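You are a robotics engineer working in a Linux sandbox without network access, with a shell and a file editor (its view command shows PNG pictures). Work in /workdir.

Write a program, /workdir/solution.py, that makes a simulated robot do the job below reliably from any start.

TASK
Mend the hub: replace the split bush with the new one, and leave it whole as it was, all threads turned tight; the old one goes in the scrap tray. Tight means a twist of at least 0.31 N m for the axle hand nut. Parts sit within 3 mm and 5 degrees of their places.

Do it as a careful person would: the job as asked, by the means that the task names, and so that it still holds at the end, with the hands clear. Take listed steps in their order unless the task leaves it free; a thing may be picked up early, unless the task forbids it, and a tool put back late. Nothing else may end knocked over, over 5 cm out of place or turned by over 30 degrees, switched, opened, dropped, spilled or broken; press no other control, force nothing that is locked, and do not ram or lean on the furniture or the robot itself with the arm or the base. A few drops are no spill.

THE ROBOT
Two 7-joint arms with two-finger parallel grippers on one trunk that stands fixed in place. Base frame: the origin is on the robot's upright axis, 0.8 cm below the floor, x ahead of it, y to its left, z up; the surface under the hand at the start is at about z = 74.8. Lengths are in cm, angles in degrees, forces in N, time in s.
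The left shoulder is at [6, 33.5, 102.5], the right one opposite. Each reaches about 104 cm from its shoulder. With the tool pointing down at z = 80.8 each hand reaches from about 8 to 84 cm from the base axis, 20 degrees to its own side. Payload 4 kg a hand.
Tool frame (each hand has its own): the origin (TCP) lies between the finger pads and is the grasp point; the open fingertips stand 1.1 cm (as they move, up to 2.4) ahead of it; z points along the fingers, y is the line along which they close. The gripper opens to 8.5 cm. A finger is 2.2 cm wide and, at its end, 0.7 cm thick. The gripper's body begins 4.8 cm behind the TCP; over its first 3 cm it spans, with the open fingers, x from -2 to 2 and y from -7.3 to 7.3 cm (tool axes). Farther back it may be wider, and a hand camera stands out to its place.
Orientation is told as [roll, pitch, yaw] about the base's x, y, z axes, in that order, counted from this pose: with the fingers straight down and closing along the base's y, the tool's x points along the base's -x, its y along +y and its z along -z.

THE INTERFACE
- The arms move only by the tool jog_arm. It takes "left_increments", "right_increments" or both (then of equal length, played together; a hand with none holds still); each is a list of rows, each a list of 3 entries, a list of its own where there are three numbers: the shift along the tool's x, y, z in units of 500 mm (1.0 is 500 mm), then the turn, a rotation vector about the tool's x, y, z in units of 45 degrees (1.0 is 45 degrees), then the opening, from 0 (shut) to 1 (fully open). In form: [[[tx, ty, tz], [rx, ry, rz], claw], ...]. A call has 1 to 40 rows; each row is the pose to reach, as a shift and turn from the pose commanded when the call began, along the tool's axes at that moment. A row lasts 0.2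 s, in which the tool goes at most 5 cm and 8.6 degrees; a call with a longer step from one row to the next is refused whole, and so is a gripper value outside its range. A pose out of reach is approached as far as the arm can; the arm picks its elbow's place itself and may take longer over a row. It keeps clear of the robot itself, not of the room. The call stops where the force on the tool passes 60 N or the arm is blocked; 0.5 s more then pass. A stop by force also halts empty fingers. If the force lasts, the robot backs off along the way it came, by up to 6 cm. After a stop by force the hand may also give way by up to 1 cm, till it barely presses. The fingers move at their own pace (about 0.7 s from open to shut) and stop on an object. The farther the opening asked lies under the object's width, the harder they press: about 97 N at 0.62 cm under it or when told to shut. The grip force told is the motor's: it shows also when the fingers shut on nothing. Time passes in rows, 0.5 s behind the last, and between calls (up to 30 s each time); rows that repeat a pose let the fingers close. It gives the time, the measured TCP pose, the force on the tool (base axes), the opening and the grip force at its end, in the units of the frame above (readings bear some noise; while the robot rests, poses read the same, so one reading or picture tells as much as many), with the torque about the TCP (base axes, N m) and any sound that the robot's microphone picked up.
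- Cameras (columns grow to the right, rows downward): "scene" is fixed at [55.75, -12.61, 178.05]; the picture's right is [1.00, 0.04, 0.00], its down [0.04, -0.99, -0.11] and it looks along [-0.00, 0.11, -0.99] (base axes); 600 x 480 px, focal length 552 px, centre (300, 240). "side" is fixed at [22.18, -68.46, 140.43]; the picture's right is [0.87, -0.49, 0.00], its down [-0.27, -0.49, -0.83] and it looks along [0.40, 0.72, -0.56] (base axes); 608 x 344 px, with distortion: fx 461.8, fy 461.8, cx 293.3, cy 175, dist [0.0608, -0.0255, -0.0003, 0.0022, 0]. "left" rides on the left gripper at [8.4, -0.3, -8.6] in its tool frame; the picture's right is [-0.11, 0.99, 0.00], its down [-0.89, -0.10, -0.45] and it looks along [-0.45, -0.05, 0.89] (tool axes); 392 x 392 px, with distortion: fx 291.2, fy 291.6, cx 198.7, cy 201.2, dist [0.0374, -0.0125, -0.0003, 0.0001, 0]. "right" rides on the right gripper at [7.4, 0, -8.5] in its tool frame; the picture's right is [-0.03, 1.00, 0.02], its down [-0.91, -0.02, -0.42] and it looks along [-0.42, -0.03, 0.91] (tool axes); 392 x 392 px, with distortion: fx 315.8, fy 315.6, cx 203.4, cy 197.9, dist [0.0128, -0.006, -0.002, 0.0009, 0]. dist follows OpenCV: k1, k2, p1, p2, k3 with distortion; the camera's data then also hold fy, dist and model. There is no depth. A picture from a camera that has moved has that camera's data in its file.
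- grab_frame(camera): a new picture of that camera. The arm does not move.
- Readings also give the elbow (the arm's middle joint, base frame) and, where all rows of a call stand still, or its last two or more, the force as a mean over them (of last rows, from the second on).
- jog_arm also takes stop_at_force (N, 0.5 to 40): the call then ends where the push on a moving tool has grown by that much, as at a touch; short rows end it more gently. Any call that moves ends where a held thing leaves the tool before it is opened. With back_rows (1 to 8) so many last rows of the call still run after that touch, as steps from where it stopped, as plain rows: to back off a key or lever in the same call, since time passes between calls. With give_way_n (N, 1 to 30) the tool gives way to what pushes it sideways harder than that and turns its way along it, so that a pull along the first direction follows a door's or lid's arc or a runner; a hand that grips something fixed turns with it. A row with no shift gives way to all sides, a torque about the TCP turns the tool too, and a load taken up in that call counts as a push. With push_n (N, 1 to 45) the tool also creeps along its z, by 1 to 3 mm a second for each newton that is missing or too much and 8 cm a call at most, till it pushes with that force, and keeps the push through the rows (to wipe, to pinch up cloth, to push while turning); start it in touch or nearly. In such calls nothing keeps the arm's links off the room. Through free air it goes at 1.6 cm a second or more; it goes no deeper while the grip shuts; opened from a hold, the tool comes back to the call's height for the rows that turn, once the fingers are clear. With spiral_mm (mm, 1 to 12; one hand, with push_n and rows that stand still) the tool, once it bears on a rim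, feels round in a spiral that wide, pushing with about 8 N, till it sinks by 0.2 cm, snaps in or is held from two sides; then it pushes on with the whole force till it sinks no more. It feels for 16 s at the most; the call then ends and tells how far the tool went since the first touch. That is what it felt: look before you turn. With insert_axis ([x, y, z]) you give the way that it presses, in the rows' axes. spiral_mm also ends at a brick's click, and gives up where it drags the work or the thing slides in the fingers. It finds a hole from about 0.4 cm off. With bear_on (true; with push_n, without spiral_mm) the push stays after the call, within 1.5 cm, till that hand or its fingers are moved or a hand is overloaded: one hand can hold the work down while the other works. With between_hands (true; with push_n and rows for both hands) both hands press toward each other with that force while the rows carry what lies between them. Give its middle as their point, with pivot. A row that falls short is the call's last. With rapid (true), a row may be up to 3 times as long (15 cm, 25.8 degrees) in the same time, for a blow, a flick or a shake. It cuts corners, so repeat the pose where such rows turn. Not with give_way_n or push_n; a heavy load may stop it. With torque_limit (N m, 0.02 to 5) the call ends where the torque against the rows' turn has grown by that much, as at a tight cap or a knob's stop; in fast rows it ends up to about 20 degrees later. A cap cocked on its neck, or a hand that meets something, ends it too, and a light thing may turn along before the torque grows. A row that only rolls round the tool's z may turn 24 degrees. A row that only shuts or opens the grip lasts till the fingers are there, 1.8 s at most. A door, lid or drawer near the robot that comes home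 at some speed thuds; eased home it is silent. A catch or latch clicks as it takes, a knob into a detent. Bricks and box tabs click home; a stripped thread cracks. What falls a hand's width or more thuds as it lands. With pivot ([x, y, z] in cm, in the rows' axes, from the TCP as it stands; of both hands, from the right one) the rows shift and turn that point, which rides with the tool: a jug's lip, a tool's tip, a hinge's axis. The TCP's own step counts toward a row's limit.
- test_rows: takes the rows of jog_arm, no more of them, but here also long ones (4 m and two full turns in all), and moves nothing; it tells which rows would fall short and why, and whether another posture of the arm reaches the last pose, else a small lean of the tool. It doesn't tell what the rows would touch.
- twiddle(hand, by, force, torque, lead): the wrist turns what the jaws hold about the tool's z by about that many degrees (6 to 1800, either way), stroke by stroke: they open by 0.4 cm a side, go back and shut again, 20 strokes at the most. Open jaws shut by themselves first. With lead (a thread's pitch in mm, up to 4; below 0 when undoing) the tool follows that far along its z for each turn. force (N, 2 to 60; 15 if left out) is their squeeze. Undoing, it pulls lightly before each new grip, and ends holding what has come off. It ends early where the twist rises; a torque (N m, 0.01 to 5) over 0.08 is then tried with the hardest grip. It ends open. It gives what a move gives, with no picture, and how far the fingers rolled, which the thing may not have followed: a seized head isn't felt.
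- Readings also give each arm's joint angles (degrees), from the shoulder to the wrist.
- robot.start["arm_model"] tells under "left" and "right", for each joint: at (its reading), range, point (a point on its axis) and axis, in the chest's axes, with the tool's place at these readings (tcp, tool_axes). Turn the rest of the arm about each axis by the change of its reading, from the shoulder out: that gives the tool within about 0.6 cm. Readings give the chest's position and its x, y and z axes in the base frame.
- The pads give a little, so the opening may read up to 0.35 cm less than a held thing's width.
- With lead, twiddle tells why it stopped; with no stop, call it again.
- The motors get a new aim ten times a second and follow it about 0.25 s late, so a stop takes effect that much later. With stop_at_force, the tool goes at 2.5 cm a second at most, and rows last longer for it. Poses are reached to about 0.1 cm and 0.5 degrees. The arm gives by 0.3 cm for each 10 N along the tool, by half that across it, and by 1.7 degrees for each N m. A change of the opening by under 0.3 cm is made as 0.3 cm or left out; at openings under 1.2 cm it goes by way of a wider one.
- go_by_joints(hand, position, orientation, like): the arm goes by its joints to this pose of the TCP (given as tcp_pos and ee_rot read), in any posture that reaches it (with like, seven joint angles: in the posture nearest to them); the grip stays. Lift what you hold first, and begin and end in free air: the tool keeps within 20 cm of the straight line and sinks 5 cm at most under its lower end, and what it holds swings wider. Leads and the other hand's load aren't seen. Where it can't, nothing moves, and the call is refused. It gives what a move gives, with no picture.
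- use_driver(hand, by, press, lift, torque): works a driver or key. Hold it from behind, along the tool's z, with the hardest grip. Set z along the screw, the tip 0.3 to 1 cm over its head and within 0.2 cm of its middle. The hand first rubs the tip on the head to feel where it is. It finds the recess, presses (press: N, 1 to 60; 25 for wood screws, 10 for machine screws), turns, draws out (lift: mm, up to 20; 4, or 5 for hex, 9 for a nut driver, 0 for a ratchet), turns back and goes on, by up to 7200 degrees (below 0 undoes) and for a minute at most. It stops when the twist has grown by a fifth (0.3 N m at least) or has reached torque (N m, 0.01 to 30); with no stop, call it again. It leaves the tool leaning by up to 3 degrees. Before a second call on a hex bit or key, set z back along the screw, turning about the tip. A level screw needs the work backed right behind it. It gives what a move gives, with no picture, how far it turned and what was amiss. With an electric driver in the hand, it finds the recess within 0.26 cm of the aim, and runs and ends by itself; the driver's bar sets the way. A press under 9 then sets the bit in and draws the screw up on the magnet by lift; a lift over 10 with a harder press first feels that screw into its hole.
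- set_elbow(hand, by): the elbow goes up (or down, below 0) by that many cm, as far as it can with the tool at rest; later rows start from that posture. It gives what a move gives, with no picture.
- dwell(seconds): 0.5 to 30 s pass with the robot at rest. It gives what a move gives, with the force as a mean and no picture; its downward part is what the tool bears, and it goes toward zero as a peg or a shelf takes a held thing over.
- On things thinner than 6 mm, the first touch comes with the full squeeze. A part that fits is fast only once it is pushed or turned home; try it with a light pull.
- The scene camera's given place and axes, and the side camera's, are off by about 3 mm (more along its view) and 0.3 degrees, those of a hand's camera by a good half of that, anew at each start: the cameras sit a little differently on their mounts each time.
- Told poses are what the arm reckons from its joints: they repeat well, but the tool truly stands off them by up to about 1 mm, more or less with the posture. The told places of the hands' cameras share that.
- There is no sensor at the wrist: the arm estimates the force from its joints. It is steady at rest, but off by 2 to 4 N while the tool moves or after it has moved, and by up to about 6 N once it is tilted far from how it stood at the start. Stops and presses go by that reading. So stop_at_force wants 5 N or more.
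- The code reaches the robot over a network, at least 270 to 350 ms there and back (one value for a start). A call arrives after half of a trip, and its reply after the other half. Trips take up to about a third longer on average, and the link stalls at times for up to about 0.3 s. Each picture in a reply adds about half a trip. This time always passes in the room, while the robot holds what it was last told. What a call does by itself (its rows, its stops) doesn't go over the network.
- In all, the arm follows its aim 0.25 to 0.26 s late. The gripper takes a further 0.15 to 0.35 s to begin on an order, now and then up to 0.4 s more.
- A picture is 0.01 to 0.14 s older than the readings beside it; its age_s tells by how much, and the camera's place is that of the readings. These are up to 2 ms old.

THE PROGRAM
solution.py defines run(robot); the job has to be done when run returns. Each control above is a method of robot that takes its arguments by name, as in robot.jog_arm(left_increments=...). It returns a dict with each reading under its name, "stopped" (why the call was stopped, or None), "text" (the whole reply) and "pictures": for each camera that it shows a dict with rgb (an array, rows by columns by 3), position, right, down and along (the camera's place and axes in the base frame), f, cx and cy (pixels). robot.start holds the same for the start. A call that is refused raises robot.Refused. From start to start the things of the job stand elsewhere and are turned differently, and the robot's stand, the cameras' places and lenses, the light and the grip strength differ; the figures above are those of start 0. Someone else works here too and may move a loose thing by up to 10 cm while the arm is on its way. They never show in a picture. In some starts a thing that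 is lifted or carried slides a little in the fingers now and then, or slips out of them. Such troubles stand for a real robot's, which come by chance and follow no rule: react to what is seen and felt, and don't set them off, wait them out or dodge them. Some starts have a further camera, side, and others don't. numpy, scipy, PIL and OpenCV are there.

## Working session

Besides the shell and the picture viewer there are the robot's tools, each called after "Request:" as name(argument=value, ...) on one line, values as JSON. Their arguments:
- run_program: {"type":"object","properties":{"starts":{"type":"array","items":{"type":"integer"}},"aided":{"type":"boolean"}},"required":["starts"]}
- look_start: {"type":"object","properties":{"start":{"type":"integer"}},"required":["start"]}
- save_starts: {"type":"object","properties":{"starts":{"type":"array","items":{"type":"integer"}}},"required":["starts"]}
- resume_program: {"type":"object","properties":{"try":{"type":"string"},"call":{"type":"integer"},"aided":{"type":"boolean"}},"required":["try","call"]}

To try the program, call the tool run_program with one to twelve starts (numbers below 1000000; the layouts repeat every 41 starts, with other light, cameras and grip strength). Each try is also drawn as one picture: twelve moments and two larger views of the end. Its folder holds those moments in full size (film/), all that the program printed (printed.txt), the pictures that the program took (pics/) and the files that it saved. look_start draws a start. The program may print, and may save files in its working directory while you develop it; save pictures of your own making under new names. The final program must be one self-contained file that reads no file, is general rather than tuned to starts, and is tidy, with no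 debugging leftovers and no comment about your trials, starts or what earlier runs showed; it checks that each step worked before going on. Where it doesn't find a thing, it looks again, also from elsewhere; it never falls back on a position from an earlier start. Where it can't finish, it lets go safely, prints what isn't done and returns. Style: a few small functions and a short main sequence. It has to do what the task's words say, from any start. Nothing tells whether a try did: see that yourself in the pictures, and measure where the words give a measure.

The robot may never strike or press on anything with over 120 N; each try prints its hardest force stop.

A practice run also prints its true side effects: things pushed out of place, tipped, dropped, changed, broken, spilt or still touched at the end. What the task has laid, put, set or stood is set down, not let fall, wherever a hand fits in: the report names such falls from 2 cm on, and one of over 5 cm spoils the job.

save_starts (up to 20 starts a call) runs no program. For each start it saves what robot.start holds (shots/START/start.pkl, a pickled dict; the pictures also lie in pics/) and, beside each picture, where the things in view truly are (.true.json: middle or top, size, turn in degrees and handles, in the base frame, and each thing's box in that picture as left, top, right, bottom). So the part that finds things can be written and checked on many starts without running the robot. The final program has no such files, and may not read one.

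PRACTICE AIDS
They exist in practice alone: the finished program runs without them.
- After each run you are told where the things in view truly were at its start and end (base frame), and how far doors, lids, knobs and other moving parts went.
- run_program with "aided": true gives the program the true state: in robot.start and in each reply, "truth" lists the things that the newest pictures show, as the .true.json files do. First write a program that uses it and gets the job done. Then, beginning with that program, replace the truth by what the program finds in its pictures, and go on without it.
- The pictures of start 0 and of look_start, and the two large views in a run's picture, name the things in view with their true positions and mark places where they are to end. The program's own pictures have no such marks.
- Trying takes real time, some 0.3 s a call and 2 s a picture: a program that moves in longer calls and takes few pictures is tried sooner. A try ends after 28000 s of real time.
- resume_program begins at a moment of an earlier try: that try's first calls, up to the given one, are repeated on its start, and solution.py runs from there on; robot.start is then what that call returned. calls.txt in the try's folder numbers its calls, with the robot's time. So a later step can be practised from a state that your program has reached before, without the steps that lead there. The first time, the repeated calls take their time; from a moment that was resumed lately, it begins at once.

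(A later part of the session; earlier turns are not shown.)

View /workdir/pics/m.png

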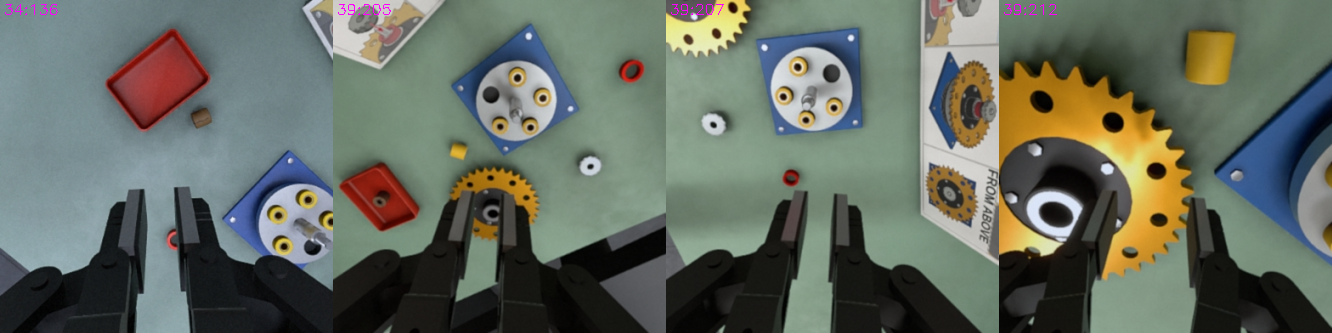

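```bash
cd /workdir && wc -l src/*.py && cat src/1_*.py src/2_*.py
```

```text
  166 src/1_geometry.py
  290 src/2_vision.py
  119 src/3_arm.py
  205 src/4_bench.py
  353 src/5_job.py
 1133 total
"""Mend the rear hub: strip it, swap the split bush for the new one and build it up again.

The arm nearest to the hub does the work. The fixed camera gives rough places; exact ones come
from fitting the parts' circular edges in the hand camera's pictures. Units: cm, degrees, N.
"""
from contextlib import suppress
from copy import copy
from itertools import chain, islice
from typing import NamedTuple

import cv2
import numpy as np
from numpy.linalg import norm
from scipy import ndimage
from scipy.optimize import least_squares, minimize
from scipy.spatial.transform import Rotation

AHEAD, ACROSS, UP = np.eye(3)
TOOL_AXES = np.diag([-1.0, 1.0, -1.0])  # of a hand with no roll, pitch or yaw
FULL_OPENING, FINGER_WIDTH = 8.5, 2.2
HAND_LENGTH = 30.95  # wrist to TCP
REACH = 73.0  # shoulder to wrist
EASY_POSTURE = [-15, 0, 15, 100, 0, 75, 0]  # elbow on top, all joints far from their ends
ROUGH_TABLE_HEIGHT = 74.0  # only aims the first look
LOOKOUT_HEIGHT = 34.0  # of the TCP over the table; clears the leaflet
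CLEARANCE = 1.6  # under a carried part
TIGHTENING_TORQUE = 0.6  # N m; at least 0.31 is asked for

# The hub's proportions. Heights count from the table; all are multiplied by the measured scale.
SEAT_CIRCLE, HOLE_CIRCLE, HOLE_RADIUS, DISC_RADIUS = 4.09, 7.0, 0.68, 4.77
THREAD_MOUTH, AXLE_TOP, THREAD_PITCH = 10.7, 12.0, 0.175
TRAY_SIZE, TRAY_FLOOR = (9.6, 12.4), 0.4

# Hue ranges.
YELLOW, BROWN, RED = (30, 72), (8, 55), (-35, 20)


class Trouble(Exception):
    """A step has not worked."""


class Retry(Trouble):
    """A part was missed, lost or badly held: it has to be found and taken again."""


def first(sightings, what):
    for sighting in sightings:
        return sighting
    raise Trouble(f"{what} is nowhere to be seen")


# ---------------------------------------------------------------- geometry

def turn(vector):
    return Rotation.from_rotvec(vector, degrees=True).as_matrix()


def wrap(angle, period=360):
    return (angle + period / 2) % period - period / 2


def bearing(vector):
    return np.degrees(np.arctan2(vector[1], vector[0]))


def direction(angle):
    angle = np.radians(angle)
    return np.stack([np.cos(angle), np.sin(angle), 0 * angle], -1)


def apart(a, b):
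    """Distance as seen from above."""
    return norm((a - b)[..., :2], axis=-1)


def at_height(point, z):
    return np.array([point[0], point[1], z])


def level_grid(centre, half, cell):
    steps = np.arange(-round(half / cell), round(half / cell) + 1) * cell
    return centre + steps[:, None, None] * AHEAD + steps[None, :, None] * ACROSS


class Pose(NamedTuple):
    """Place and attitude of a part's foot or of the TCP; upright is the identity."""
    pos: np.ndarray
    rot: np.ndarray = np.eye(3)

    def __matmul__(self, other):
        return Pose(self.apply(other.pos), self.rot @ other.rot)

    def apply(self, points):
        return points @ self.rot.T + self.pos

    def inverse(self):
        return Pose(-self.pos @ self.rot, self.rot.T)

    def raised(self, height):
        return Pose(self.pos + height * UP, self.rot)

    def at_height(self, z):
        return Pose(at_height(self.pos, z), self.rot)

    def turned(self, angle):
        return Pose(self.pos, self.rot @ turn(angle * UP))

    def nudged(self, change):
        return self @ Pose(change[:3], turn(change[3:]))

    @property
    def lean(self):
        axis = np.cross(UP, self.rot[:, 2])
        return axis / max(norm(axis), 1e-9) * np.degrees(np.arctan2(norm(axis), self.rot[2, 2]))

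    @property
    def yaw(self):
        return bearing((turn(-self.lean) @ self.rot)[:, 0])


def upright(pos, yaw=0.0):
    return Pose(pos, turn(yaw * UP))


def circle(radius, height, centre=np.zeros(3), count=40):
    """Rows of a point and its tangent."""
    angles = np.arange(count) * 360 / count
    return np.hstack([centre + radius * direction(angles) + height * UP, direction(angles + 90)])


def placed(outline, pose, scale):
    return np.hstack([pose.apply(outline[:, :3] * scale), outline[:, 3:] @ pose.rot.T])


class Part:
    """A round thing: its radius and height, the height of its foot on the hub, the width at which it is
    gripped, the height of the fingertips over its foot, and the radii of the edges on its top."""

    def __init__(self, name, hue, radius, height, seat=0.0, width=0.0, grip=0.0, rings=(), more=()):
        self.name, self.hue, self.radius, self.height = name, hue, radius, height
        self.seat, self.width, self.grip, self.rings = seat, width, grip, rings
        self.outline = np.vstack([np.empty((0, 6)), *(circle(ring, height) for ring in rings), *more])
        self.standing = self

    def lying(self, by_faces):
        """The part as it is gripped, by its two faces or by its rim, when it lies on its side."""
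        part = copy(self)
        part.width, part.grip = self.height if by_faces else self.width, self.radius - 0.9
        return part


LEANS = [tilt * direction(angle) for tilt in (18, 36) for angle in range(0, 360, 30)]  # of a dropped part
PLATE = 2.6  # the sprocket's face over the ends of its pins
COLLAR_UP = np.vstack([circle(0.62, 1.7), circle(1.5, 1.7)])  # the outline of the nut when upside down

SPROCKET = Part("sprocket", YELLOW, 9.1, 4.6, 3.8, 4.2, PLATE + 0.3, (1.13, 1.9),
                [circle(DISC_RADIUS, PLATE + 0.03, count=60)]
                + [circle(HOLE_RADIUS, PLATE, HOLE_CIRCLE * direction(a), 20) for a in range(18, 360, 36)])
NUT = Part("hand nut", None, 2.1, 1.7, 9.8, 4.1, 0.25, (0.62, 1.81))
SPACER = Part("spacer", RED, 1.6, 1.4, 8.4, 3.1, 0.2, (1.1, 1.55))
OLD_BUSH = Part("split bush", BROWN, 1.3, 2.6, 2.8, 2.6, 1.55, (0.6, 0.79, 1.23))
NEW_BUSH = Part("new bush", YELLOW, 1.3, 2.6, 2.8, 2.6, 1.55, (0.6, 0.79, 1.23))
BUSHES = OLD_BUSH, NEW_BUSH
TRAY = Part("scrap tray", RED, 7.5, 2.9)


# ---------------------------------------------------------------- vision

class View:
    """One picture with its camera; mount is a correction (shift, turn) to the camera's told place."""

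    def __init__(self, picture, mount=np.zeros(6)):
        self.data = picture
        self.rgb = cv2.GaussianBlur(picture["rgb"].astype(np.float32), (0, 0), 0.6)
        self.remount(mount)

    def remount(self, mount):
        told = np.column_stack([self.data[key] for key in ("right", "down", "along")])
        self.axes, self.eye = told @ turn(mount[3:]), self.data["position"] + told @ mount[:3]

    def within(self, frame):
        """The same view in the coordinates of a frame."""
        view = copy(self)
        view.eye, view.axes = frame.inverse() @ Pose(self.eye, self.axes)
        return view

    def project(self, points):
        data, local = self.data, (points - self.eye) @ self.axes
        x, y = np.moveaxis(np.clip(local[..., :2] / np.maximum(local[..., 2:], 1e-3), -1.2, 1.2), -1, 0)
        k1, k2, p1, p2, k3 = data.get("dist", np.zeros(5))
        r2 = x * x + y * y
        gain = 1 + r2 * (k1 + r2 * (k2 + r2 * k3))
        u = x * gain + 2 * p1 * x * y + p2 * (r2 + 2 * x * x)
        v = y * gain + 2 * p2 * x * y + p1 * (r2 + 2 * y * y)
        return np.stack([data["f"] * u + data["cx"], data.get("fy", data["f"]) * v + data["cy"]], -1) - 0.5

    def sample(self, pixels):
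        """Colours at a 2-D array of pixels; NaN outside the picture."""
        pixels = pixels.astype(np.float32)
        colours = cv2.remap(self.rgb, pixels, None, cv2.INTER_LINEAR)
        colours[((pixels < 0) | (pixels > np.array(self.rgb.shape[1::-1]) - 1)).any(-1)] = np.nan
        return colours

    def colours(self, points):
        return self.sample(self.project(points).reshape(len(points), -1, 2)).reshape(points.shape)

    def edges(self, outline, span):
        """The best edge within span pixels across each outline point: pixel, normal and weight."""
        pixels = self.project(outline[:, :3])
        along = self.project(outline[:, :3] + 0.01 * outline[:, 3:]) - pixels
        normals = along[:, ::-1] * [1, -1] / (norm(along, axis=1, keepdims=True) + 1e-9)
        steps = np.arange(-span - 1, span + 1.1, 0.5)
        profiles = self.sample(pixels[:, None] + steps[:, None] * normals[:, None])
        slope = np.nan_to_num(norm(profiles[:, 2:] - profiles[:, :-2], axis=2))
        before, here, after, steps = slope[:, :-2], slope[:, 1:-1], slope[:, 2:], steps[2:-2]
        peaks = here * (here >= np.maximum(before, after))
        best = np.arange(len(pixels)), np.argmax(np.sqrt(peaks) * np.exp(-0.5 * (steps / span) ** 2), axis=1)
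        fine = 0.25 * (before - after)[best] / np.minimum((before - 2 * here + after)[best], -1e-6)
        shift = steps[best[1]] + np.clip(fine, -0.25, 0.25)
        return pixels + shift[:, None] * normals, normals, np.clip((peaks[best] - 2) / 6, 0, 1)


def has_hue(colours, hues, saturation=0.4):
    hsv = cv2.cvtColor(np.nan_to_num(colours).reshape(-1, 1, 3), cv2.COLOR_RGB2HSV).reshape(colours.shape)
    return ((hsv[..., 0] - hues[0]) % 360 < hues[1] - hues[0]) & (hsv[..., 1] > saturation) & (hsv[..., 2] > 25)


def has_tint(colours, part):
    if part is OLD_BUSH:
        return has_hue(colours, part.hue, 0.15) & (np.ptp(colours, axis=-1) < 80)
    return has_hue(colours, part.hue, 0.3) if part.hue else ~has_hue(colours, (0, 360))


def alike(change):
    """Whether a change in the logarithms of a colour is no more than light and shade."""
    return (norm(change - change.mean(-1, keepdims=True), axis=-1) < 0.075) & (abs(change.mean(-1)) < 0.45)


def stands_out(colours, cell):
    usual = cv2.medianBlur(np.uint8(np.nan_to_num(colours)), 2 * round(5 / cell) + 1)
    return ~alike(np.nan_to_num(np.log((colours + 8) / (usual + 8.0))))


def glints(colours, cell):
    fine, coarse = (cv2.GaussianBlur(np.log(colours.mean(-1) + 30), (0, 0), size / cell) for size in (0.06, 0.2))
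    return abs(fine - coarse) > 0.04


def body_mask(colours, part, cell):
    """Where a grid of colours shows something small that is tinted like the part."""
    shows, gap = (stands_out, 5) if part.hue else (glints, 15)
    mask = np.uint8(shows(colours, cell) & has_tint(colours, part))
    return ndimage.binary_fill_holes(
        cv2.morphologyEx(mask, cv2.MORPH_CLOSE, cv2.getStructuringElement(cv2.MORPH_ELLIPSE, (gap, gap))))


def fit_edges(views, outline_for, spreads, spans=(4, 2, 2)):
    """Finds the numbers, near zero by their spreads, for which outline_for lies on the pictures' edges.
    Also gives the share of the outline that does."""
    spreads = np.array(spreads, float)
    free, numbers = spreads > 0, np.zeros(len(spreads))

    def misses(values):
        numbers[free] = values
        points = outline_for(numbers)[:, :3]
        return ((np.vstack([view.project(points) for view in views]) - pixels) * normals).sum(1)

    def cost(values):
        miss = misses(values)
        robust = np.sign(miss) * span / 5 * np.sqrt(np.log1p((5 * miss / span) ** 2))
        return np.concatenate([weights * robust, values / spreads[free]])

    for span in spans:
        outline = outline_for(numbers)
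        pixels, normals, weights = map(np.concatenate, zip(*[view.edges(outline, span) for view in views]))
        left = misses(least_squares(cost, numbers[free], max_nfev=15).x)
    return numbers, np.mean(weights * (abs(left) < 0.8))


def fit_pose(views, outline, pose, scale, spreads, spans=(4, 2, 2)):
    """Refines a pose; spreads tell how far it may shift along and turn about its own axes."""
    change, share = fit_edges(views, lambda c: placed(outline, pose.nudged(c), scale), spreads, spans)
    return pose.nudged(change), share


def ring_score(colours, cell, radii):
    """How well the edges of rings with these radii show round each cell of a grid of colours."""
    slope_x, slope_y = np.nan_to_num(np.gradient(colours, axis=(0, 1)))
    edges = ((slope_x + 1j * slope_y) ** 2).sum(-1)
    edges /= abs(edges) + 4000 * cell ** 2
    offsets = level_grid(np.zeros(3), max(radii) + 2 * cell, cell) @ [1, 1j, 0]
    bands = [np.exp(-((abs(offsets) - radius) / cell) ** 2) for radius in radii]
    kernel = sum(band / band.sum() for band in bands) / len(bands) * np.exp(2j * np.angle(offsets))
    return sum(cv2.filter2D(part(edges).copy(), -1, part(kernel).copy()) for part in (np.real, np.imag))


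def share_round(mask, cell, inner, outer):
    """The share of a mask between two radii round each cell."""
    zone = abs(norm(level_grid(np.zeros(3), outer, cell), axis=-1) - (inner + outer) / 2) <= (outer - inner) / 2
    return cv2.filter2D(mask.astype(np.float32), -1, zone / zone.sum())


def best_places(grid, score, spacing, least):
    """Yields the peaks of a score, best first, that lie at least spacing apart as seen from above."""
    grid, score = grid[score > least], score[score > least]
    while len(grid):
        best = grid[score.argmax()]
        yield best
        rest = apart(grid, best) > spacing
        grid, score = grid[rest], score[rest]


def patches(grid, mask, least, most):
    """The points of each connected patch of a mask whose area lies in a range, largest first."""
    labels, count = ndimage.label(mask)
    areas = np.bincount(labels.ravel())[1:] * apart(grid[0, 0], grid[0, 1]) ** 2
    return [grid[labels == k + 1] for k in np.argsort(-areas) if least < areas[k] < most]


def sprocket_sightings(view, grid):
    """Places in a level grid where a yellow ring as large as the sprocket shows."""
    cell, yellow = apart(grid[0, 0], grid[0, 1]), has_hue(view.colours(grid), YELLOW, 0.33)
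    inside, ring, outside = (share_round(yellow, cell, *zone) for zone in ((0, 4), (5.3, 8), (10.5, 13)))
    return islice(best_places(grid, ring - inside - outside, 9, 0.25), 2)


def sprocket_yaw(view, centre, scale):
    """The bearing of a pin, from the ten holes and the five bolt heads round the centre of the face."""
    grid = level_grid(centre, scale * SPROCKET.radius, 0.07)
    score = ring_score(view.colours(grid), 0.07, [scale * HOLE_RADIUS])
    holes = islice(best_places(grid, score * (abs(apart(grid, centre) - scale * HOLE_CIRCLE) < 0.7), 1.5, 0), 7)
    yaw = bearing(sum((direction(10 * bearing(hole - centre)) for hole in holes), np.zeros(3))) / 10 + 18

    def bolt_brightness(angle):
        heads = centre + scale * (SEAT_CIRCLE * direction(angle + 72 * np.arange(5)) + 0.25 * UP)
        return np.sort(np.nan_to_num(view.colours(heads)).min(1))[1:4].sum()

    return max(yaw, yaw + 36, key=bolt_brightness)


def fit_sprocket(view, face, scales):
    """Share, pose and scale of the sprocket whose face lies roughly at the given pose."""
    view, grid = view.within(face), level_grid(np.zeros(3), 9, 0.1)
    colours = view.colours(grid)
    scores = np.array([ring_score(colours, 0.1, [scale * DISC_RADIUS]) for scale in scales])
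    best, row, column = np.unravel_index(np.argmax(scores * (norm(grid, axis=-1) < 2.5)), scores.shape)
    centre, scale = grid[row, column], scales[best]
    pose = upright(centre - scale * PLATE * UP, sprocket_yaw(view, centre, scale))
    pose, share = fit_pose([view], SPROCKET.outline, pose, scale, [1, 1, 1, 8, 8, 5], (8, 6, 4, 2, 2))
    return share, face @ pose, scale


def see_sprocket(view, foot, scales, leans):
    """Yields pose and scale of what looks like the sprocket near foot, leaning about as one of leans."""
    for rough in sprocket_sightings(view, level_grid(foot + PLATE * UP, 25, 0.25)):
        fits = (fit_sprocket(view, Pose(rough, turn(lean)), scales) for lean in leans)
        share, pose, scale = max(fits, key=lambda fit: fit[0])
        if share > 0.55:
            yield pose, scale


def see_part(views, part, foot, scale, cell=0.1):
    """Yields the places near foot, at any height, where the views agree on a small part's top or on its body."""
    rings, radius = scale * np.array(part.rings), scale * part.radius
    grids = np.array([level_grid(foot + z * UP, 14, cell) for z in np.arange(1, scale * AXLE_TOP + 2, 0.3)])

    def top(colours):
        return ring_score(colours, cell, rings) * (share_round(has_tint(colours, part), cell, *rings[-2:]) > 0.6)

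    def body(colours):
        mask = body_mask(colours, part, cell)
        core, whole, around = (share_round(mask, cell, inner * radius, outer * radius)
                               for inner, outer in ((0, 0.6), (0, 1.1), (1.4, 2)))
        return (core + whole) / 2 - 2 * around

    for score, least, height in ((top, 0.5, part.height), (body, 0.5, part.height / 2)):
        scores = np.min([[score(view.colours(grid)) for grid in grids] for view in views], 0)
        yield from (place - scale * height * UP for place in best_places(grids, scores, 2, least))


def fit_lying(views, part, centre, scale, table, cell=0.1):
    """Fits the silhouette of a part on its side. Gives the overlap and the pose, with y along the part's axis."""
    grid = level_grid(centre, 8, cell)
    masks = [body_mask(view.colours(grid), part, cell) & (apart(grid, centre) < 2 * part.radius) for view in views]
    rims = np.vstack([circle(part.radius, end * part.height) for end in (-0.5, 0.5)])[:, [0, 2, 1]] * scale

    def mismatch(numbers):
        points, overlaps = upright(numbers[:3], numbers[3]).apply(rims), []
        for view, mask in zip(views, masks):
            flat = view.eye + (points - view.eye) * (centre - view.eye)[2] / (points - view.eye)[:, 2:]
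            hull = cv2.convexHull(np.int32((flat - grid[0, 0])[:, [1, 0]] * 16 / cell))
            drawn = cv2.fillConvexPoly(np.zeros(mask.shape, np.uint8), hull, 1, shift=4) > 0
            overlaps.append((drawn & mask).sum() / (1 + (drawn | mask).sum()))
        return 1 - np.mean(overlaps) + max(table + scale * part.radius - numbers[2], 0)

    starts = [np.append(centre, yaw) + np.eye(5, 4) * [0.4, 0.4, 0.8, 20] for yaw in range(0, 180, 30)]
    best = min((minimize(mismatch, start[-1], method="Nelder-Mead", options={"initial_simplex": start, "maxfev": 150})
                for start in starts), key=lambda fit: fit.fun)
    return 1 - best.fun, upright(best.x[:3] - scale * part.radius * UP, best.x[3])


def make_out(views, part, rough, scale, table):
    """Yields the exact pose of the part, if that is what the views show, and the quarter turns that would right it.
    It is taken to be level if it can be, else leaning, else on its side. The last view is a close one."""
    def settled(pose):
        on_table = pose.pos[2] < table + 0.5 and norm(pose.lean) < 3
        return upright(at_height(pose.pos, table), pose.yaw) if on_table else pose

    def fit(lean, outline, quarters):
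        top = Pose(scale * part.height * UP)
        spreads = np.array([0.5] * 3 + [7 * (part is SPROCKET or lean.any())] * 2 + [7 * (part is SPROCKET)])
        pose = rough @ Pose(top.pos, turn(lean)) @ top.inverse()
        pose, _ = fit_pose(views, outline, pose, scale, spreads, (10, 6, 4, 2, 2))
        pose, share = fit_pose(views[-1:], outline, settled(pose), scale, spreads * [1, 1, 0, 0, 0, 1], (6, 4, 2))
        face = pose.apply(scale * circle(np.mean(part.rings[-2:]), part.height)[:, :3])
        tinted = part is SPROCKET or np.mean([has_tint(view.colours(face), part) for view in views]) > 0.8
        return share * tinted, pose, quarters

    faces = [(part.outline, 0)] + [(COLLAR_UP, 2)] * (part is NUT)
    for leans, least in (([0 * UP], {SPACER: 0.35, NUT: 0.6}.get(part, 0.45)), (LEANS, 0.6)):
        share, pose, quarters = max((fit(lean, *face) for lean in leans for face in faces), key=lambda fit: fit[0])
        if share > least:
            yield pose, quarters
            return
    overlap, pose = fit_lying(views, part, rough.pos + scale * part.height / 2 * UP, scale, table)
    if part is not SPROCKET and overlap > (0.7 if part.hue else 0.62):
        yield settled(pose), 1


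def see_tray(view, foot):
    """Yields the pose of the tray if all of it shows near foot."""
    grid = level_grid(foot + TRAY.height * UP, 25, 0.2)
    red = has_hue(view.colours(grid), RED, 0.3)
    for patch in patches(grid, ndimage.binary_opening(ndimage.binary_fill_holes(red), iterations=8), 70, 180):
        centre, size, angle = cv2.minAreaRect(patch[:, :2].astype(np.float32))
        if np.allclose(sorted(size), TRAY_SIZE, rtol=0.2):
            yield upright(at_height(centre, foot[2]), angle + 90 * (size[0] > size[1]))


def tray_is_filled(tray, view):
    grid = level_grid(TRAY.height / 2 * UP, 6, 0.1)
    inside = (abs(grid[..., :2]) < np.array(TRAY_SIZE) / 2 - 1).all(-1)
    redness = np.log(view.colours(tray.apply(grid))[inside] + 8) @ [1, -1, 0]
    return np.mean(redness < 0.65 * np.median(redness)) > 0.02


def bare_table(view, grid, hub):
    """Where in the grid the picture shows the table top that lies round the hub."""
    logs = np.log(cv2.GaussianBlur(np.nan_to_num(view.colours(grid)), (0, 0), 1) + 8)
    around = (abs(apart(grid, hub) - 20) < 6) & (logs.min(-1) > 3)
    commonest = max((logs[around][alike(logs[around] - colour)] for colour in logs[around][::40]), key=len)
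    smooth = norm(np.gradient(logs.mean(-1)), axis=0) < 0.06
    plain = alike(logs - np.median(commonest, axis=0)) & smooth
    labels, _ = ndimage.label(ndimage.binary_opening(plain, iterations=2))
    sizes = np.bincount(labels[around], weights=labels[around] > 0)
    return np.isin(labels, np.flatnonzero(sizes > 0.2 * sizes.max()))
```

```bash
cd /workdir && cat src/3_*.py src/4_*.py
```

```text
# ---------------------------------------------------------------- the arm

def finger_length(width):
    """How far the fingertips stand ahead of the TCP at this opening."""
    return 2.4 - 1.3 * ((width - 1) / 7.5) ** 2


class Arm:
    """One arm. Moves are reckoned from the measured pose, so a repeat takes out what is left over."""

    def __init__(self, robot, side, rest):
        self.robot, self.side, self.rest = robot, side, rest
        self.shoulder = np.add(robot.start["chest position"], robot.start["arm_model"][side]["point"][1])
        self.opening, self.mount = FULL_OPENING, np.zeros(6)
        self.read(robot.start)

    def read(self, reply):
        """Takes in the readings of a reply and tells why its call was stopped."""
        pos, angles, elbow, self.width, self.force = (
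            np.array(reply[f"{self.side}_{name}"])
            for name in ("tcp_pos", "ee_rot", "elbow", "gripper_width", "contact_force"))
        self.pose = Pose(pos, Rotation.from_euler("xyz", angles, degrees=True).as_matrix())
        untwisted = bearing(self.pose.apply(HAND_LENGTH * UP) - elbow) + 180
        self.yaw = untwisted + wrap(self.pose.yaw - untwisted)
        return reply["stopped"] or ""

    def easy_yaw(self, point):
        """The yaw that leaves the wrist in the middle of its range, with the camera on the far side."""
        return bearing(point - self.shoulder) + 180

    def reaching(self, pose, pivot, farthest=np.inf):
        """The pose, leant back about pivot just enough to be within reach, with its x no more than farthest."""
        leans = turn(np.arange(0, 55, 0.1)[:, None] * direction(self.easy_yaw(pivot) + 90))
        places = pivot + leans @ (pose.pos - pivot)
        spans = norm(pivot + leans @ (pose.apply(HAND_LENGTH * UP) - pivot) - self.shoulder, axis=1)
        best = np.argmin(np.maximum(spans - REACH, 0) + np.maximum(places[:, 0] - farthest, 0))
        return Pose(places[best], leans[best] @ pose.rot)

    def jog(self, poses, **options):
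        axes = self.pose.rot @ TOOL_AXES
        rows = [[((pose.pos - self.pose.pos) @ axes / 50).tolist(),
                 (Rotation.from_matrix(axes.T @ pose.rot @ TOOL_AXES).as_rotvec(degrees=True) / 45).tolist(),
                 self.opening / FULL_OPENING] for pose in poses]
        stopped = self.read(self.robot.jog_arm(**{f"{self.side}_increments": rows}, **options))
        if "left the tool" in stopped and not self.opening:
            raise Retry("the part slipped out of the fingers")
        return stopped

    def way_to(self, target, step):
        """The poses along the straight way, step cm apart."""
        easy = self.easy_yaw(target.pos)
        shift, tilt = target.pos - self.pose.pos, target.lean - self.pose.lean
        twist = easy + wrap(target.yaw - easy) - self.yaw  # never past the ends of the wrist's range
        twist = wrap(twist) if abs(wrap(twist)) < 10 else twist
        count = int(max(norm(shift) / step, (abs(twist) + norm(tilt)) / 7)) + 1
        return [Pose(self.pose.pos + k * shift, turn(self.pose.lean + k * tilt)).turned(self.yaw + k * twist)
                for k in np.minimum(np.arange(1, count + 2) / count, 1)]

    def follow(self, way, **options):
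        """Goes through the poses, and tells why it stopped short."""
        for row in range(0, len(way), 40):
            if stopped := self.jog(way[row:row + 40], **options):
                return stopped
        return ""

    def go(self, target, step=3.0, tolerance=0.3):
        """Moves through free air."""
        target = self.reaching(target, target.pos)
        for _ in range(3):
            stopped = self.follow(self.way_to(target, step))
            if stopped or norm(self.pose.pos - target.pos) < tolerance:
                break
        if norm(self.pose.pos - target.pos) > 1.5:
            raise Retry("the arm did not get where it was sent")

    def feel(self, target, step=0.25, force=7):
        """Moves slowly and tells whether it touched something on the way."""
        return bool(self.follow(self.way_to(self.reaching(target, target.pos), step), stop_at_force=force))

    def rise(self, height, step=3.0):
        if self.pose.pos[2] < height - 0.3:
            self.go(self.pose.at_height(height), step)

    def push(self, poses, force, **options):
        """Goes through the poses while bearing straight down with the force; below zero it pulls up."""
        axis = -np.sign(force) * UP @ self.pose.rot @ TOOL_AXES
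        self.jog(poses, push_n=abs(force), insert_axis=axis.tolist(), **options)

    def press(self, force, **options):
        """Bears down with the force, then eases off."""
        unloaded = self.force[2]
        self.push([self.pose] * 8, force, **options)
        self.jog([self.pose.raised(0.03 * max(self.force[2] - unloaded - 3, 0))] * 2)

    def lower_elbow(self):
        """Swings the elbow aside from its highest place, which leaves the shoulder more strength for a load."""
        for rise in (30, -12):
            self.read(self.robot.set_elbow(hand=self.side, by=rise))

    def unwind(self):
        angles = Rotation.from_matrix(self.pose.rot).as_euler("xyz", degrees=True)
        with suppress(self.robot.Refused):
            self.read(self.robot.go_by_joints(hand=self.side, position=self.pose.pos.tolist(),
                                              orientation=angles.tolist(), like=EASY_POSTURE))

    def set_opening(self, opening):
        if opening != self.opening:
            self.opening = opening
            self.jog([self.pose] * 3)

    def twiddle(self, **options):
        stopped = self.read(self.robot.twiddle(hand=self.side, force=20, **options))
        self.opening = 0 if "still held" in stopped else float(self.width)
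        return stopped

    def picture(self):
        return View(self.robot.grab_frame(camera=self.side)["pictures"][self.side], self.mount)


# ---------------------------------------------------------------- looking

class Bench:
    """What is known of the work place, and the looking that keeps it up to date."""

    def __init__(self, robot):
        self.robot, self.table, self.scale = robot, ROUGH_TABLE_HEIGHT, 1.0
        scene = View(robot.start["pictures"]["scene"])
        middle = scene.eye + scene.axes[:, 2] * (self.table - scene.eye[2]) / scene.axes[2, 2]
        self.grid = level_grid(middle, 60, 0.5)
        self.arms = [Arm(robot, side, np.array([26, sign * np.clip(sign * middle[1] + 42, 30, 55),
                                                self.table + LOOKOUT_HEIGHT]))
                     for side, sign in (("left", 1), ("right", -1))]
        self.hub, self.bare, self.bush_seat = Pose(middle), None, None
        self.places = {}  # where the loose things on the table were last seen or left
        self.tried = []  # where the hand has gone for a part since it last got one

    @property
    def arm(self):
        return self.arms[0]

    @property
    def axle_top(self):
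        return self.table + AXLE_TOP * self.scale

    @property
    def clear_height(self):
        """With the TCP this high, a held part clears the axle."""
        return self.axle_top + 7.5

    def choose_arm(self):
        self.arms.sort(key=lambda arm: apart(arm.shoulder, self.hub.pos))

    def picture(self, camera):
        return View(self.robot.grab_frame(camera=camera)["pictures"][camera])

    def fixed_views(self):
        return (self.picture(camera) for camera in ("scene", "side") if camera in self.robot.start["pictures"])

    def lookouts(self):
        """Places on and round the hub from which to search, as far as the arm gets."""
        points = self.hub.pos + np.vstack([np.zeros(3), 20 * direction(np.arange(0, 360, 45))])
        return points[abs(apart(points, self.arm.shoulder) - 62) < 30]

    def travel(self, target):
        """Goes to a pose of the TCP: up, across, and feeling its way down."""
        height = max(self.clear_height, target.pos[2])
        self.arm.rise(self.clear_height)
        self.arm.go(target.at_height(height))
        if height > target.pos[2] + 0.5 and self.arm.feel(target, 1.0, 12):
            raise Retry("something is in the hand's way")

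    def look_at(self, point, height=LOOKOUT_HEIGHT, twist=0):
        """A picture from over the point; the hand keeps out from under any shelf behind the hub."""
        point = at_height(point, self.table)
        above = upright(point + height * UP, self.arm.easy_yaw(point) + twist)
        self.travel(self.arm.reaching(above, point, self.hub.pos[0] + 3).at_height(self.table + height))
        return self.arm.picture()

    def go_aside(self, arm):
        """Takes an arm clear of the work place and of the fixed cameras' view of it."""
        arm.rise(self.clear_height)
        arm.go(upright(arm.rest, arm.easy_yaw(arm.rest)))

    def survey(self):
        """Finds the hub roughly, picks the arm for it and maps the bare table."""
        for arm in self.arms:
            self.go_aside(arm)
        self.choose_arm()
        views = chain(self.fixed_views(), map(self.look_at, self.lookouts()))
        face = self.grid + (SPROCKET.seat + PLATE) * UP
        centre = first((centre for view in views for centre in sprocket_sightings(view, face)), "the hub")
        self.hub = Pose(at_height(centre, self.table))
        self.go_aside(self.arm)
        self.choose_arm()
        self.arm.unwind()
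        self.bare = bare_table(self.picture("scene"), self.grid, self.hub.pos)

    def touch_table(self):
        spot = self.free_spot(NUT)
        self.arm.set_opening(3.0)
        self.travel(spot.raised(7))
        if not self.arm.feel(spot.raised(-2), 0.4):
            raise Trouble("the table is not to be felt")
        self.arm.go(self.arm.pose.raised(0.7))
        self.arm.feel(spot.raised(-2), 0.08)
        self.table = self.arm.pose.pos[2] - finger_length(3.0)

    def measure_hub(self):
        """Fits the hub's place, turn and size, and the hand camera's mount, to pictures from all round."""
        foot, scales = at_height(self.hub.pos, self.table + SPROCKET.seat), np.arange(0.84, 1.17, 0.02)
        looks = (self.look_at(foot, 27, twist) for twist in (0, 90, -90))
        pose, scale = first((seen for view in looks for seen in see_sprocket(view, foot, scales, [0 * UP])), "the hub")
        views = [self.look_at(pose.pos, height, twist) for height, twist in ((28, 0), (19, -120), (19, 120), (19, 0))]

        def outline_for(change):
            self.hub = upright(at_height(pose.pos[:2] + change[:2], self.table), pose.yaw + change[2])
            self.scale, self.arm.mount = scale + change[3], change[4:]
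            for view in views:
                view.remount(self.arm.mount)
            return placed(SPROCKET.outline, self.hub.raised(SPROCKET.seat * self.scale), self.scale)

        _, share = fit_edges(views, outline_for, [1, 1, 5, 0.05] + [0.2] * 6, (10, 8, 6, 4, 2, 2))
        if share < 0.45:
            raise Trouble("the pictures of the hub don't agree")

    def facing(self, pose):
        """The pose, turned about its own axis to the yaw that is easiest for the wrist."""
        return pose.turned(self.arm.easy_yaw(pose.pos) - pose.yaw)

    def on_map(self, values, points):
        return ndimage.map_coordinates(values, (points - self.grid[0, 0])[:, :2].T / 0.5, order=1)

    def room(self, part):
        """For each cell of the grid, the distance to the table's edge or to anything but the part."""
        taken = ~self.bare | ndimage.binary_opening(
            has_hue(self.picture("scene").colours(self.grid), (RED[0], YELLOW[1])))
        for thing, pose in self.places.items():
            taken[apart(self.grid, pose.pos) < thing.radius + (thing is part) + 0.5] = thing is not part
        taken |= apart(self.grid, self.hub.pos) < SPROCKET.radius * self.scale
        return ndimage.distance_transform_edt(~taken) * 0.5

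    def free_spot(self, part, margin=6, farthest=66):
        """A bare place for the part, near the hub and in easy reach. Small parts leave the sprocket its room."""
        span, room = apart(self.grid, self.arm.shoulder), self.room(part)
        if part is not SPROCKET and not self.bush_seat:
            room = np.minimum(room, apart(self.grid, self.free_spot(SPROCKET).pos) - SPROCKET.radius - 2)
        in_reach = (span > (51 if part is SPROCKET else 38)) & (span < farthest)
        spare = room * in_reach - part.radius * self.scale
        wanted = min(3.5 if part is SPROCKET else margin, spare.max())
        if wanted < 1.5:
            raise Trouble(f"there is no room for the {part.name}")
        cost = np.where(spare >= wanted, apart(self.grid, self.hub.pos) + 0.2 * span, np.inf)
        return self.facing(Pose(at_height(self.grid.reshape(-1, 3)[cost.argmin()], self.table)))

    def likely_places(self, thing):
        """Where the thing was last, then where the fixed cameras show its like on the table, then all round."""
        if thing in self.places:
            yield self.places[thing].pos
        self.go_aside(self.arm)
        grid, area = self.grid + thing.height / 2 * UP, np.pi * thing.radius ** 2
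        near = (abs(apart(grid, self.hub.pos) - 29) < 22) & (grid[..., 0] < self.hub.pos[0] + 25)
        for view in list(self.fixed_views()):
            colours, bare = view.colours(grid), bare_table(view, grid, self.hub.pos)
            mask = has_tint(colours, thing) & (stands_out(colours, 0.5) | (thing in (SPROCKET, TRAY)))
            found = patches(grid, mask & near, area / 6, area * 4)
            bareness = [bare[apart(grid, patch.mean(0)) < thing.radius + 4].mean() for patch in found]
            yield from (found[k].mean(0) for k in np.argsort(bareness)[::-1] if bareness[k] > 0.2)
        yield from self.lookouts()

    def may_be(self, part, place):
        """Rules out the places of things that could be taken for the part, and the pictures on the leaflet."""
        seats = self.hub.apply(self.scale * (SEAT_CIRCLE * direction(np.arange(0, 360, 72)) + part.seat * UP))
        others = [pose.pos for thing, pose in self.places.items() if thing not in (part, TRAY)]
        others += [seat for seat in seats if part in BUSHES and apart(seat, self.bush_seat.pos) > 1]
        covered = self.on_map(ndimage.distance_transform_edt(~self.bare) * 0.5, place[None])[0] > 3.5
        behind = place[0] > self.hub.pos[0] + 8 and apart(place, self.hub.pos) > 15
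        in_vain = sum(apart(place, pose.pos) < 1.5 for pose in self.tried) > 3
        return all(norm(place - other) > 1.5 for other in others) and not (covered and behind or in_vain)

    def search(self, part):
        """Looks at one likely place after another; yields each pose where the part seems to be, and the views."""
        for point in self.likely_places(part):
            foot = at_height(point, self.table)
            if part is SPROCKET:  # it looks larger the higher it lies
                view, sizes = self.look_at(point), self.scale * np.arange(0.88, 1.2, 0.03)
                for pose, size in see_sprocket(view, foot + 3 * UP, sizes, [0 * UP] + LEANS):
                    yield Pose(view.eye + (pose.pos - view.eye) * self.scale / size, pose.rot), [view]
                continue
            views = [self.look_at(point, twist=twist) for twist in (-60, 60)]
            places = (place for place in see_part(views, part, foot, self.scale) if self.may_be(part, place))
            yield from ((Pose(place), views) for place in islice(places, 3))

    def find_tray(self):
        sightings = (pose for point in self.likely_places(TRAY)
                     for pose in see_tray(self.look_at(point), at_height(point, self.table)))
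        self.places[TRAY] = first(sightings, "the scrap tray")
        return self.places[TRAY]

    def plumb(self, part, pose, low, high, play=0.02):
        """Sees at which height, from low to high over pose, the part is; play lets it lie to one side."""
        view = self.arm.picture()
        spreads = [play, play, 0.2 * (high > low)] + [2 * (part is SPROCKET)] * 3
        pose, share = max((fit_pose([view], part.outline, pose.raised(height), self.scale, spreads)
                           for height in np.arange(low, high + 0.1, 0.2)), key=lambda fit: fit[1])
        if share < 0.3:
            raise Retry(f"the {part.name} is not seen where it should be")
        return pose

    def find_split_bush(self):
        """The seat with the bush that isn't yellow, turned so that the fingers miss its neighbours."""
        views = [self.look_at(self.hub.pos, 19, twist) for twist in (-100, 100, 0)]
        seats = [upright(SEAT_CIRCLE * direction(angle) + OLD_BUSH.seat * UP, angle) for angle in range(0, 360, 72)]
        outline = np.vstack([placed(OLD_BUSH.outline, seat, 1) for seat in seats])
        self.hub, share = fit_pose(views, outline, self.hub, self.scale, [0.1, 0.1, 0, 0, 0, 2])
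        seats = [self.hub @ Pose(seat.pos * self.scale, seat.rot) for seat in seats]
        face = circle(1.0, OLD_BUSH.height)[:, :3] * self.scale
        yellowness = [max(np.median(np.nan_to_num(view.colours(seat.apply(face))) @ [0, 1, -1]) for view in views)
                      for seat in seats]
        if share < 0.4 or min(yellowness) > 0.7 * sorted(yellowness)[1]:
            raise Trouble("the split bush is not to be told from the others")
        seat = seats[np.argmin(yellowness)]
        return seat.turned(np.clip(wrap(self.arm.easy_yaw(seat.pos) - seat.yaw), -22, 22))
```

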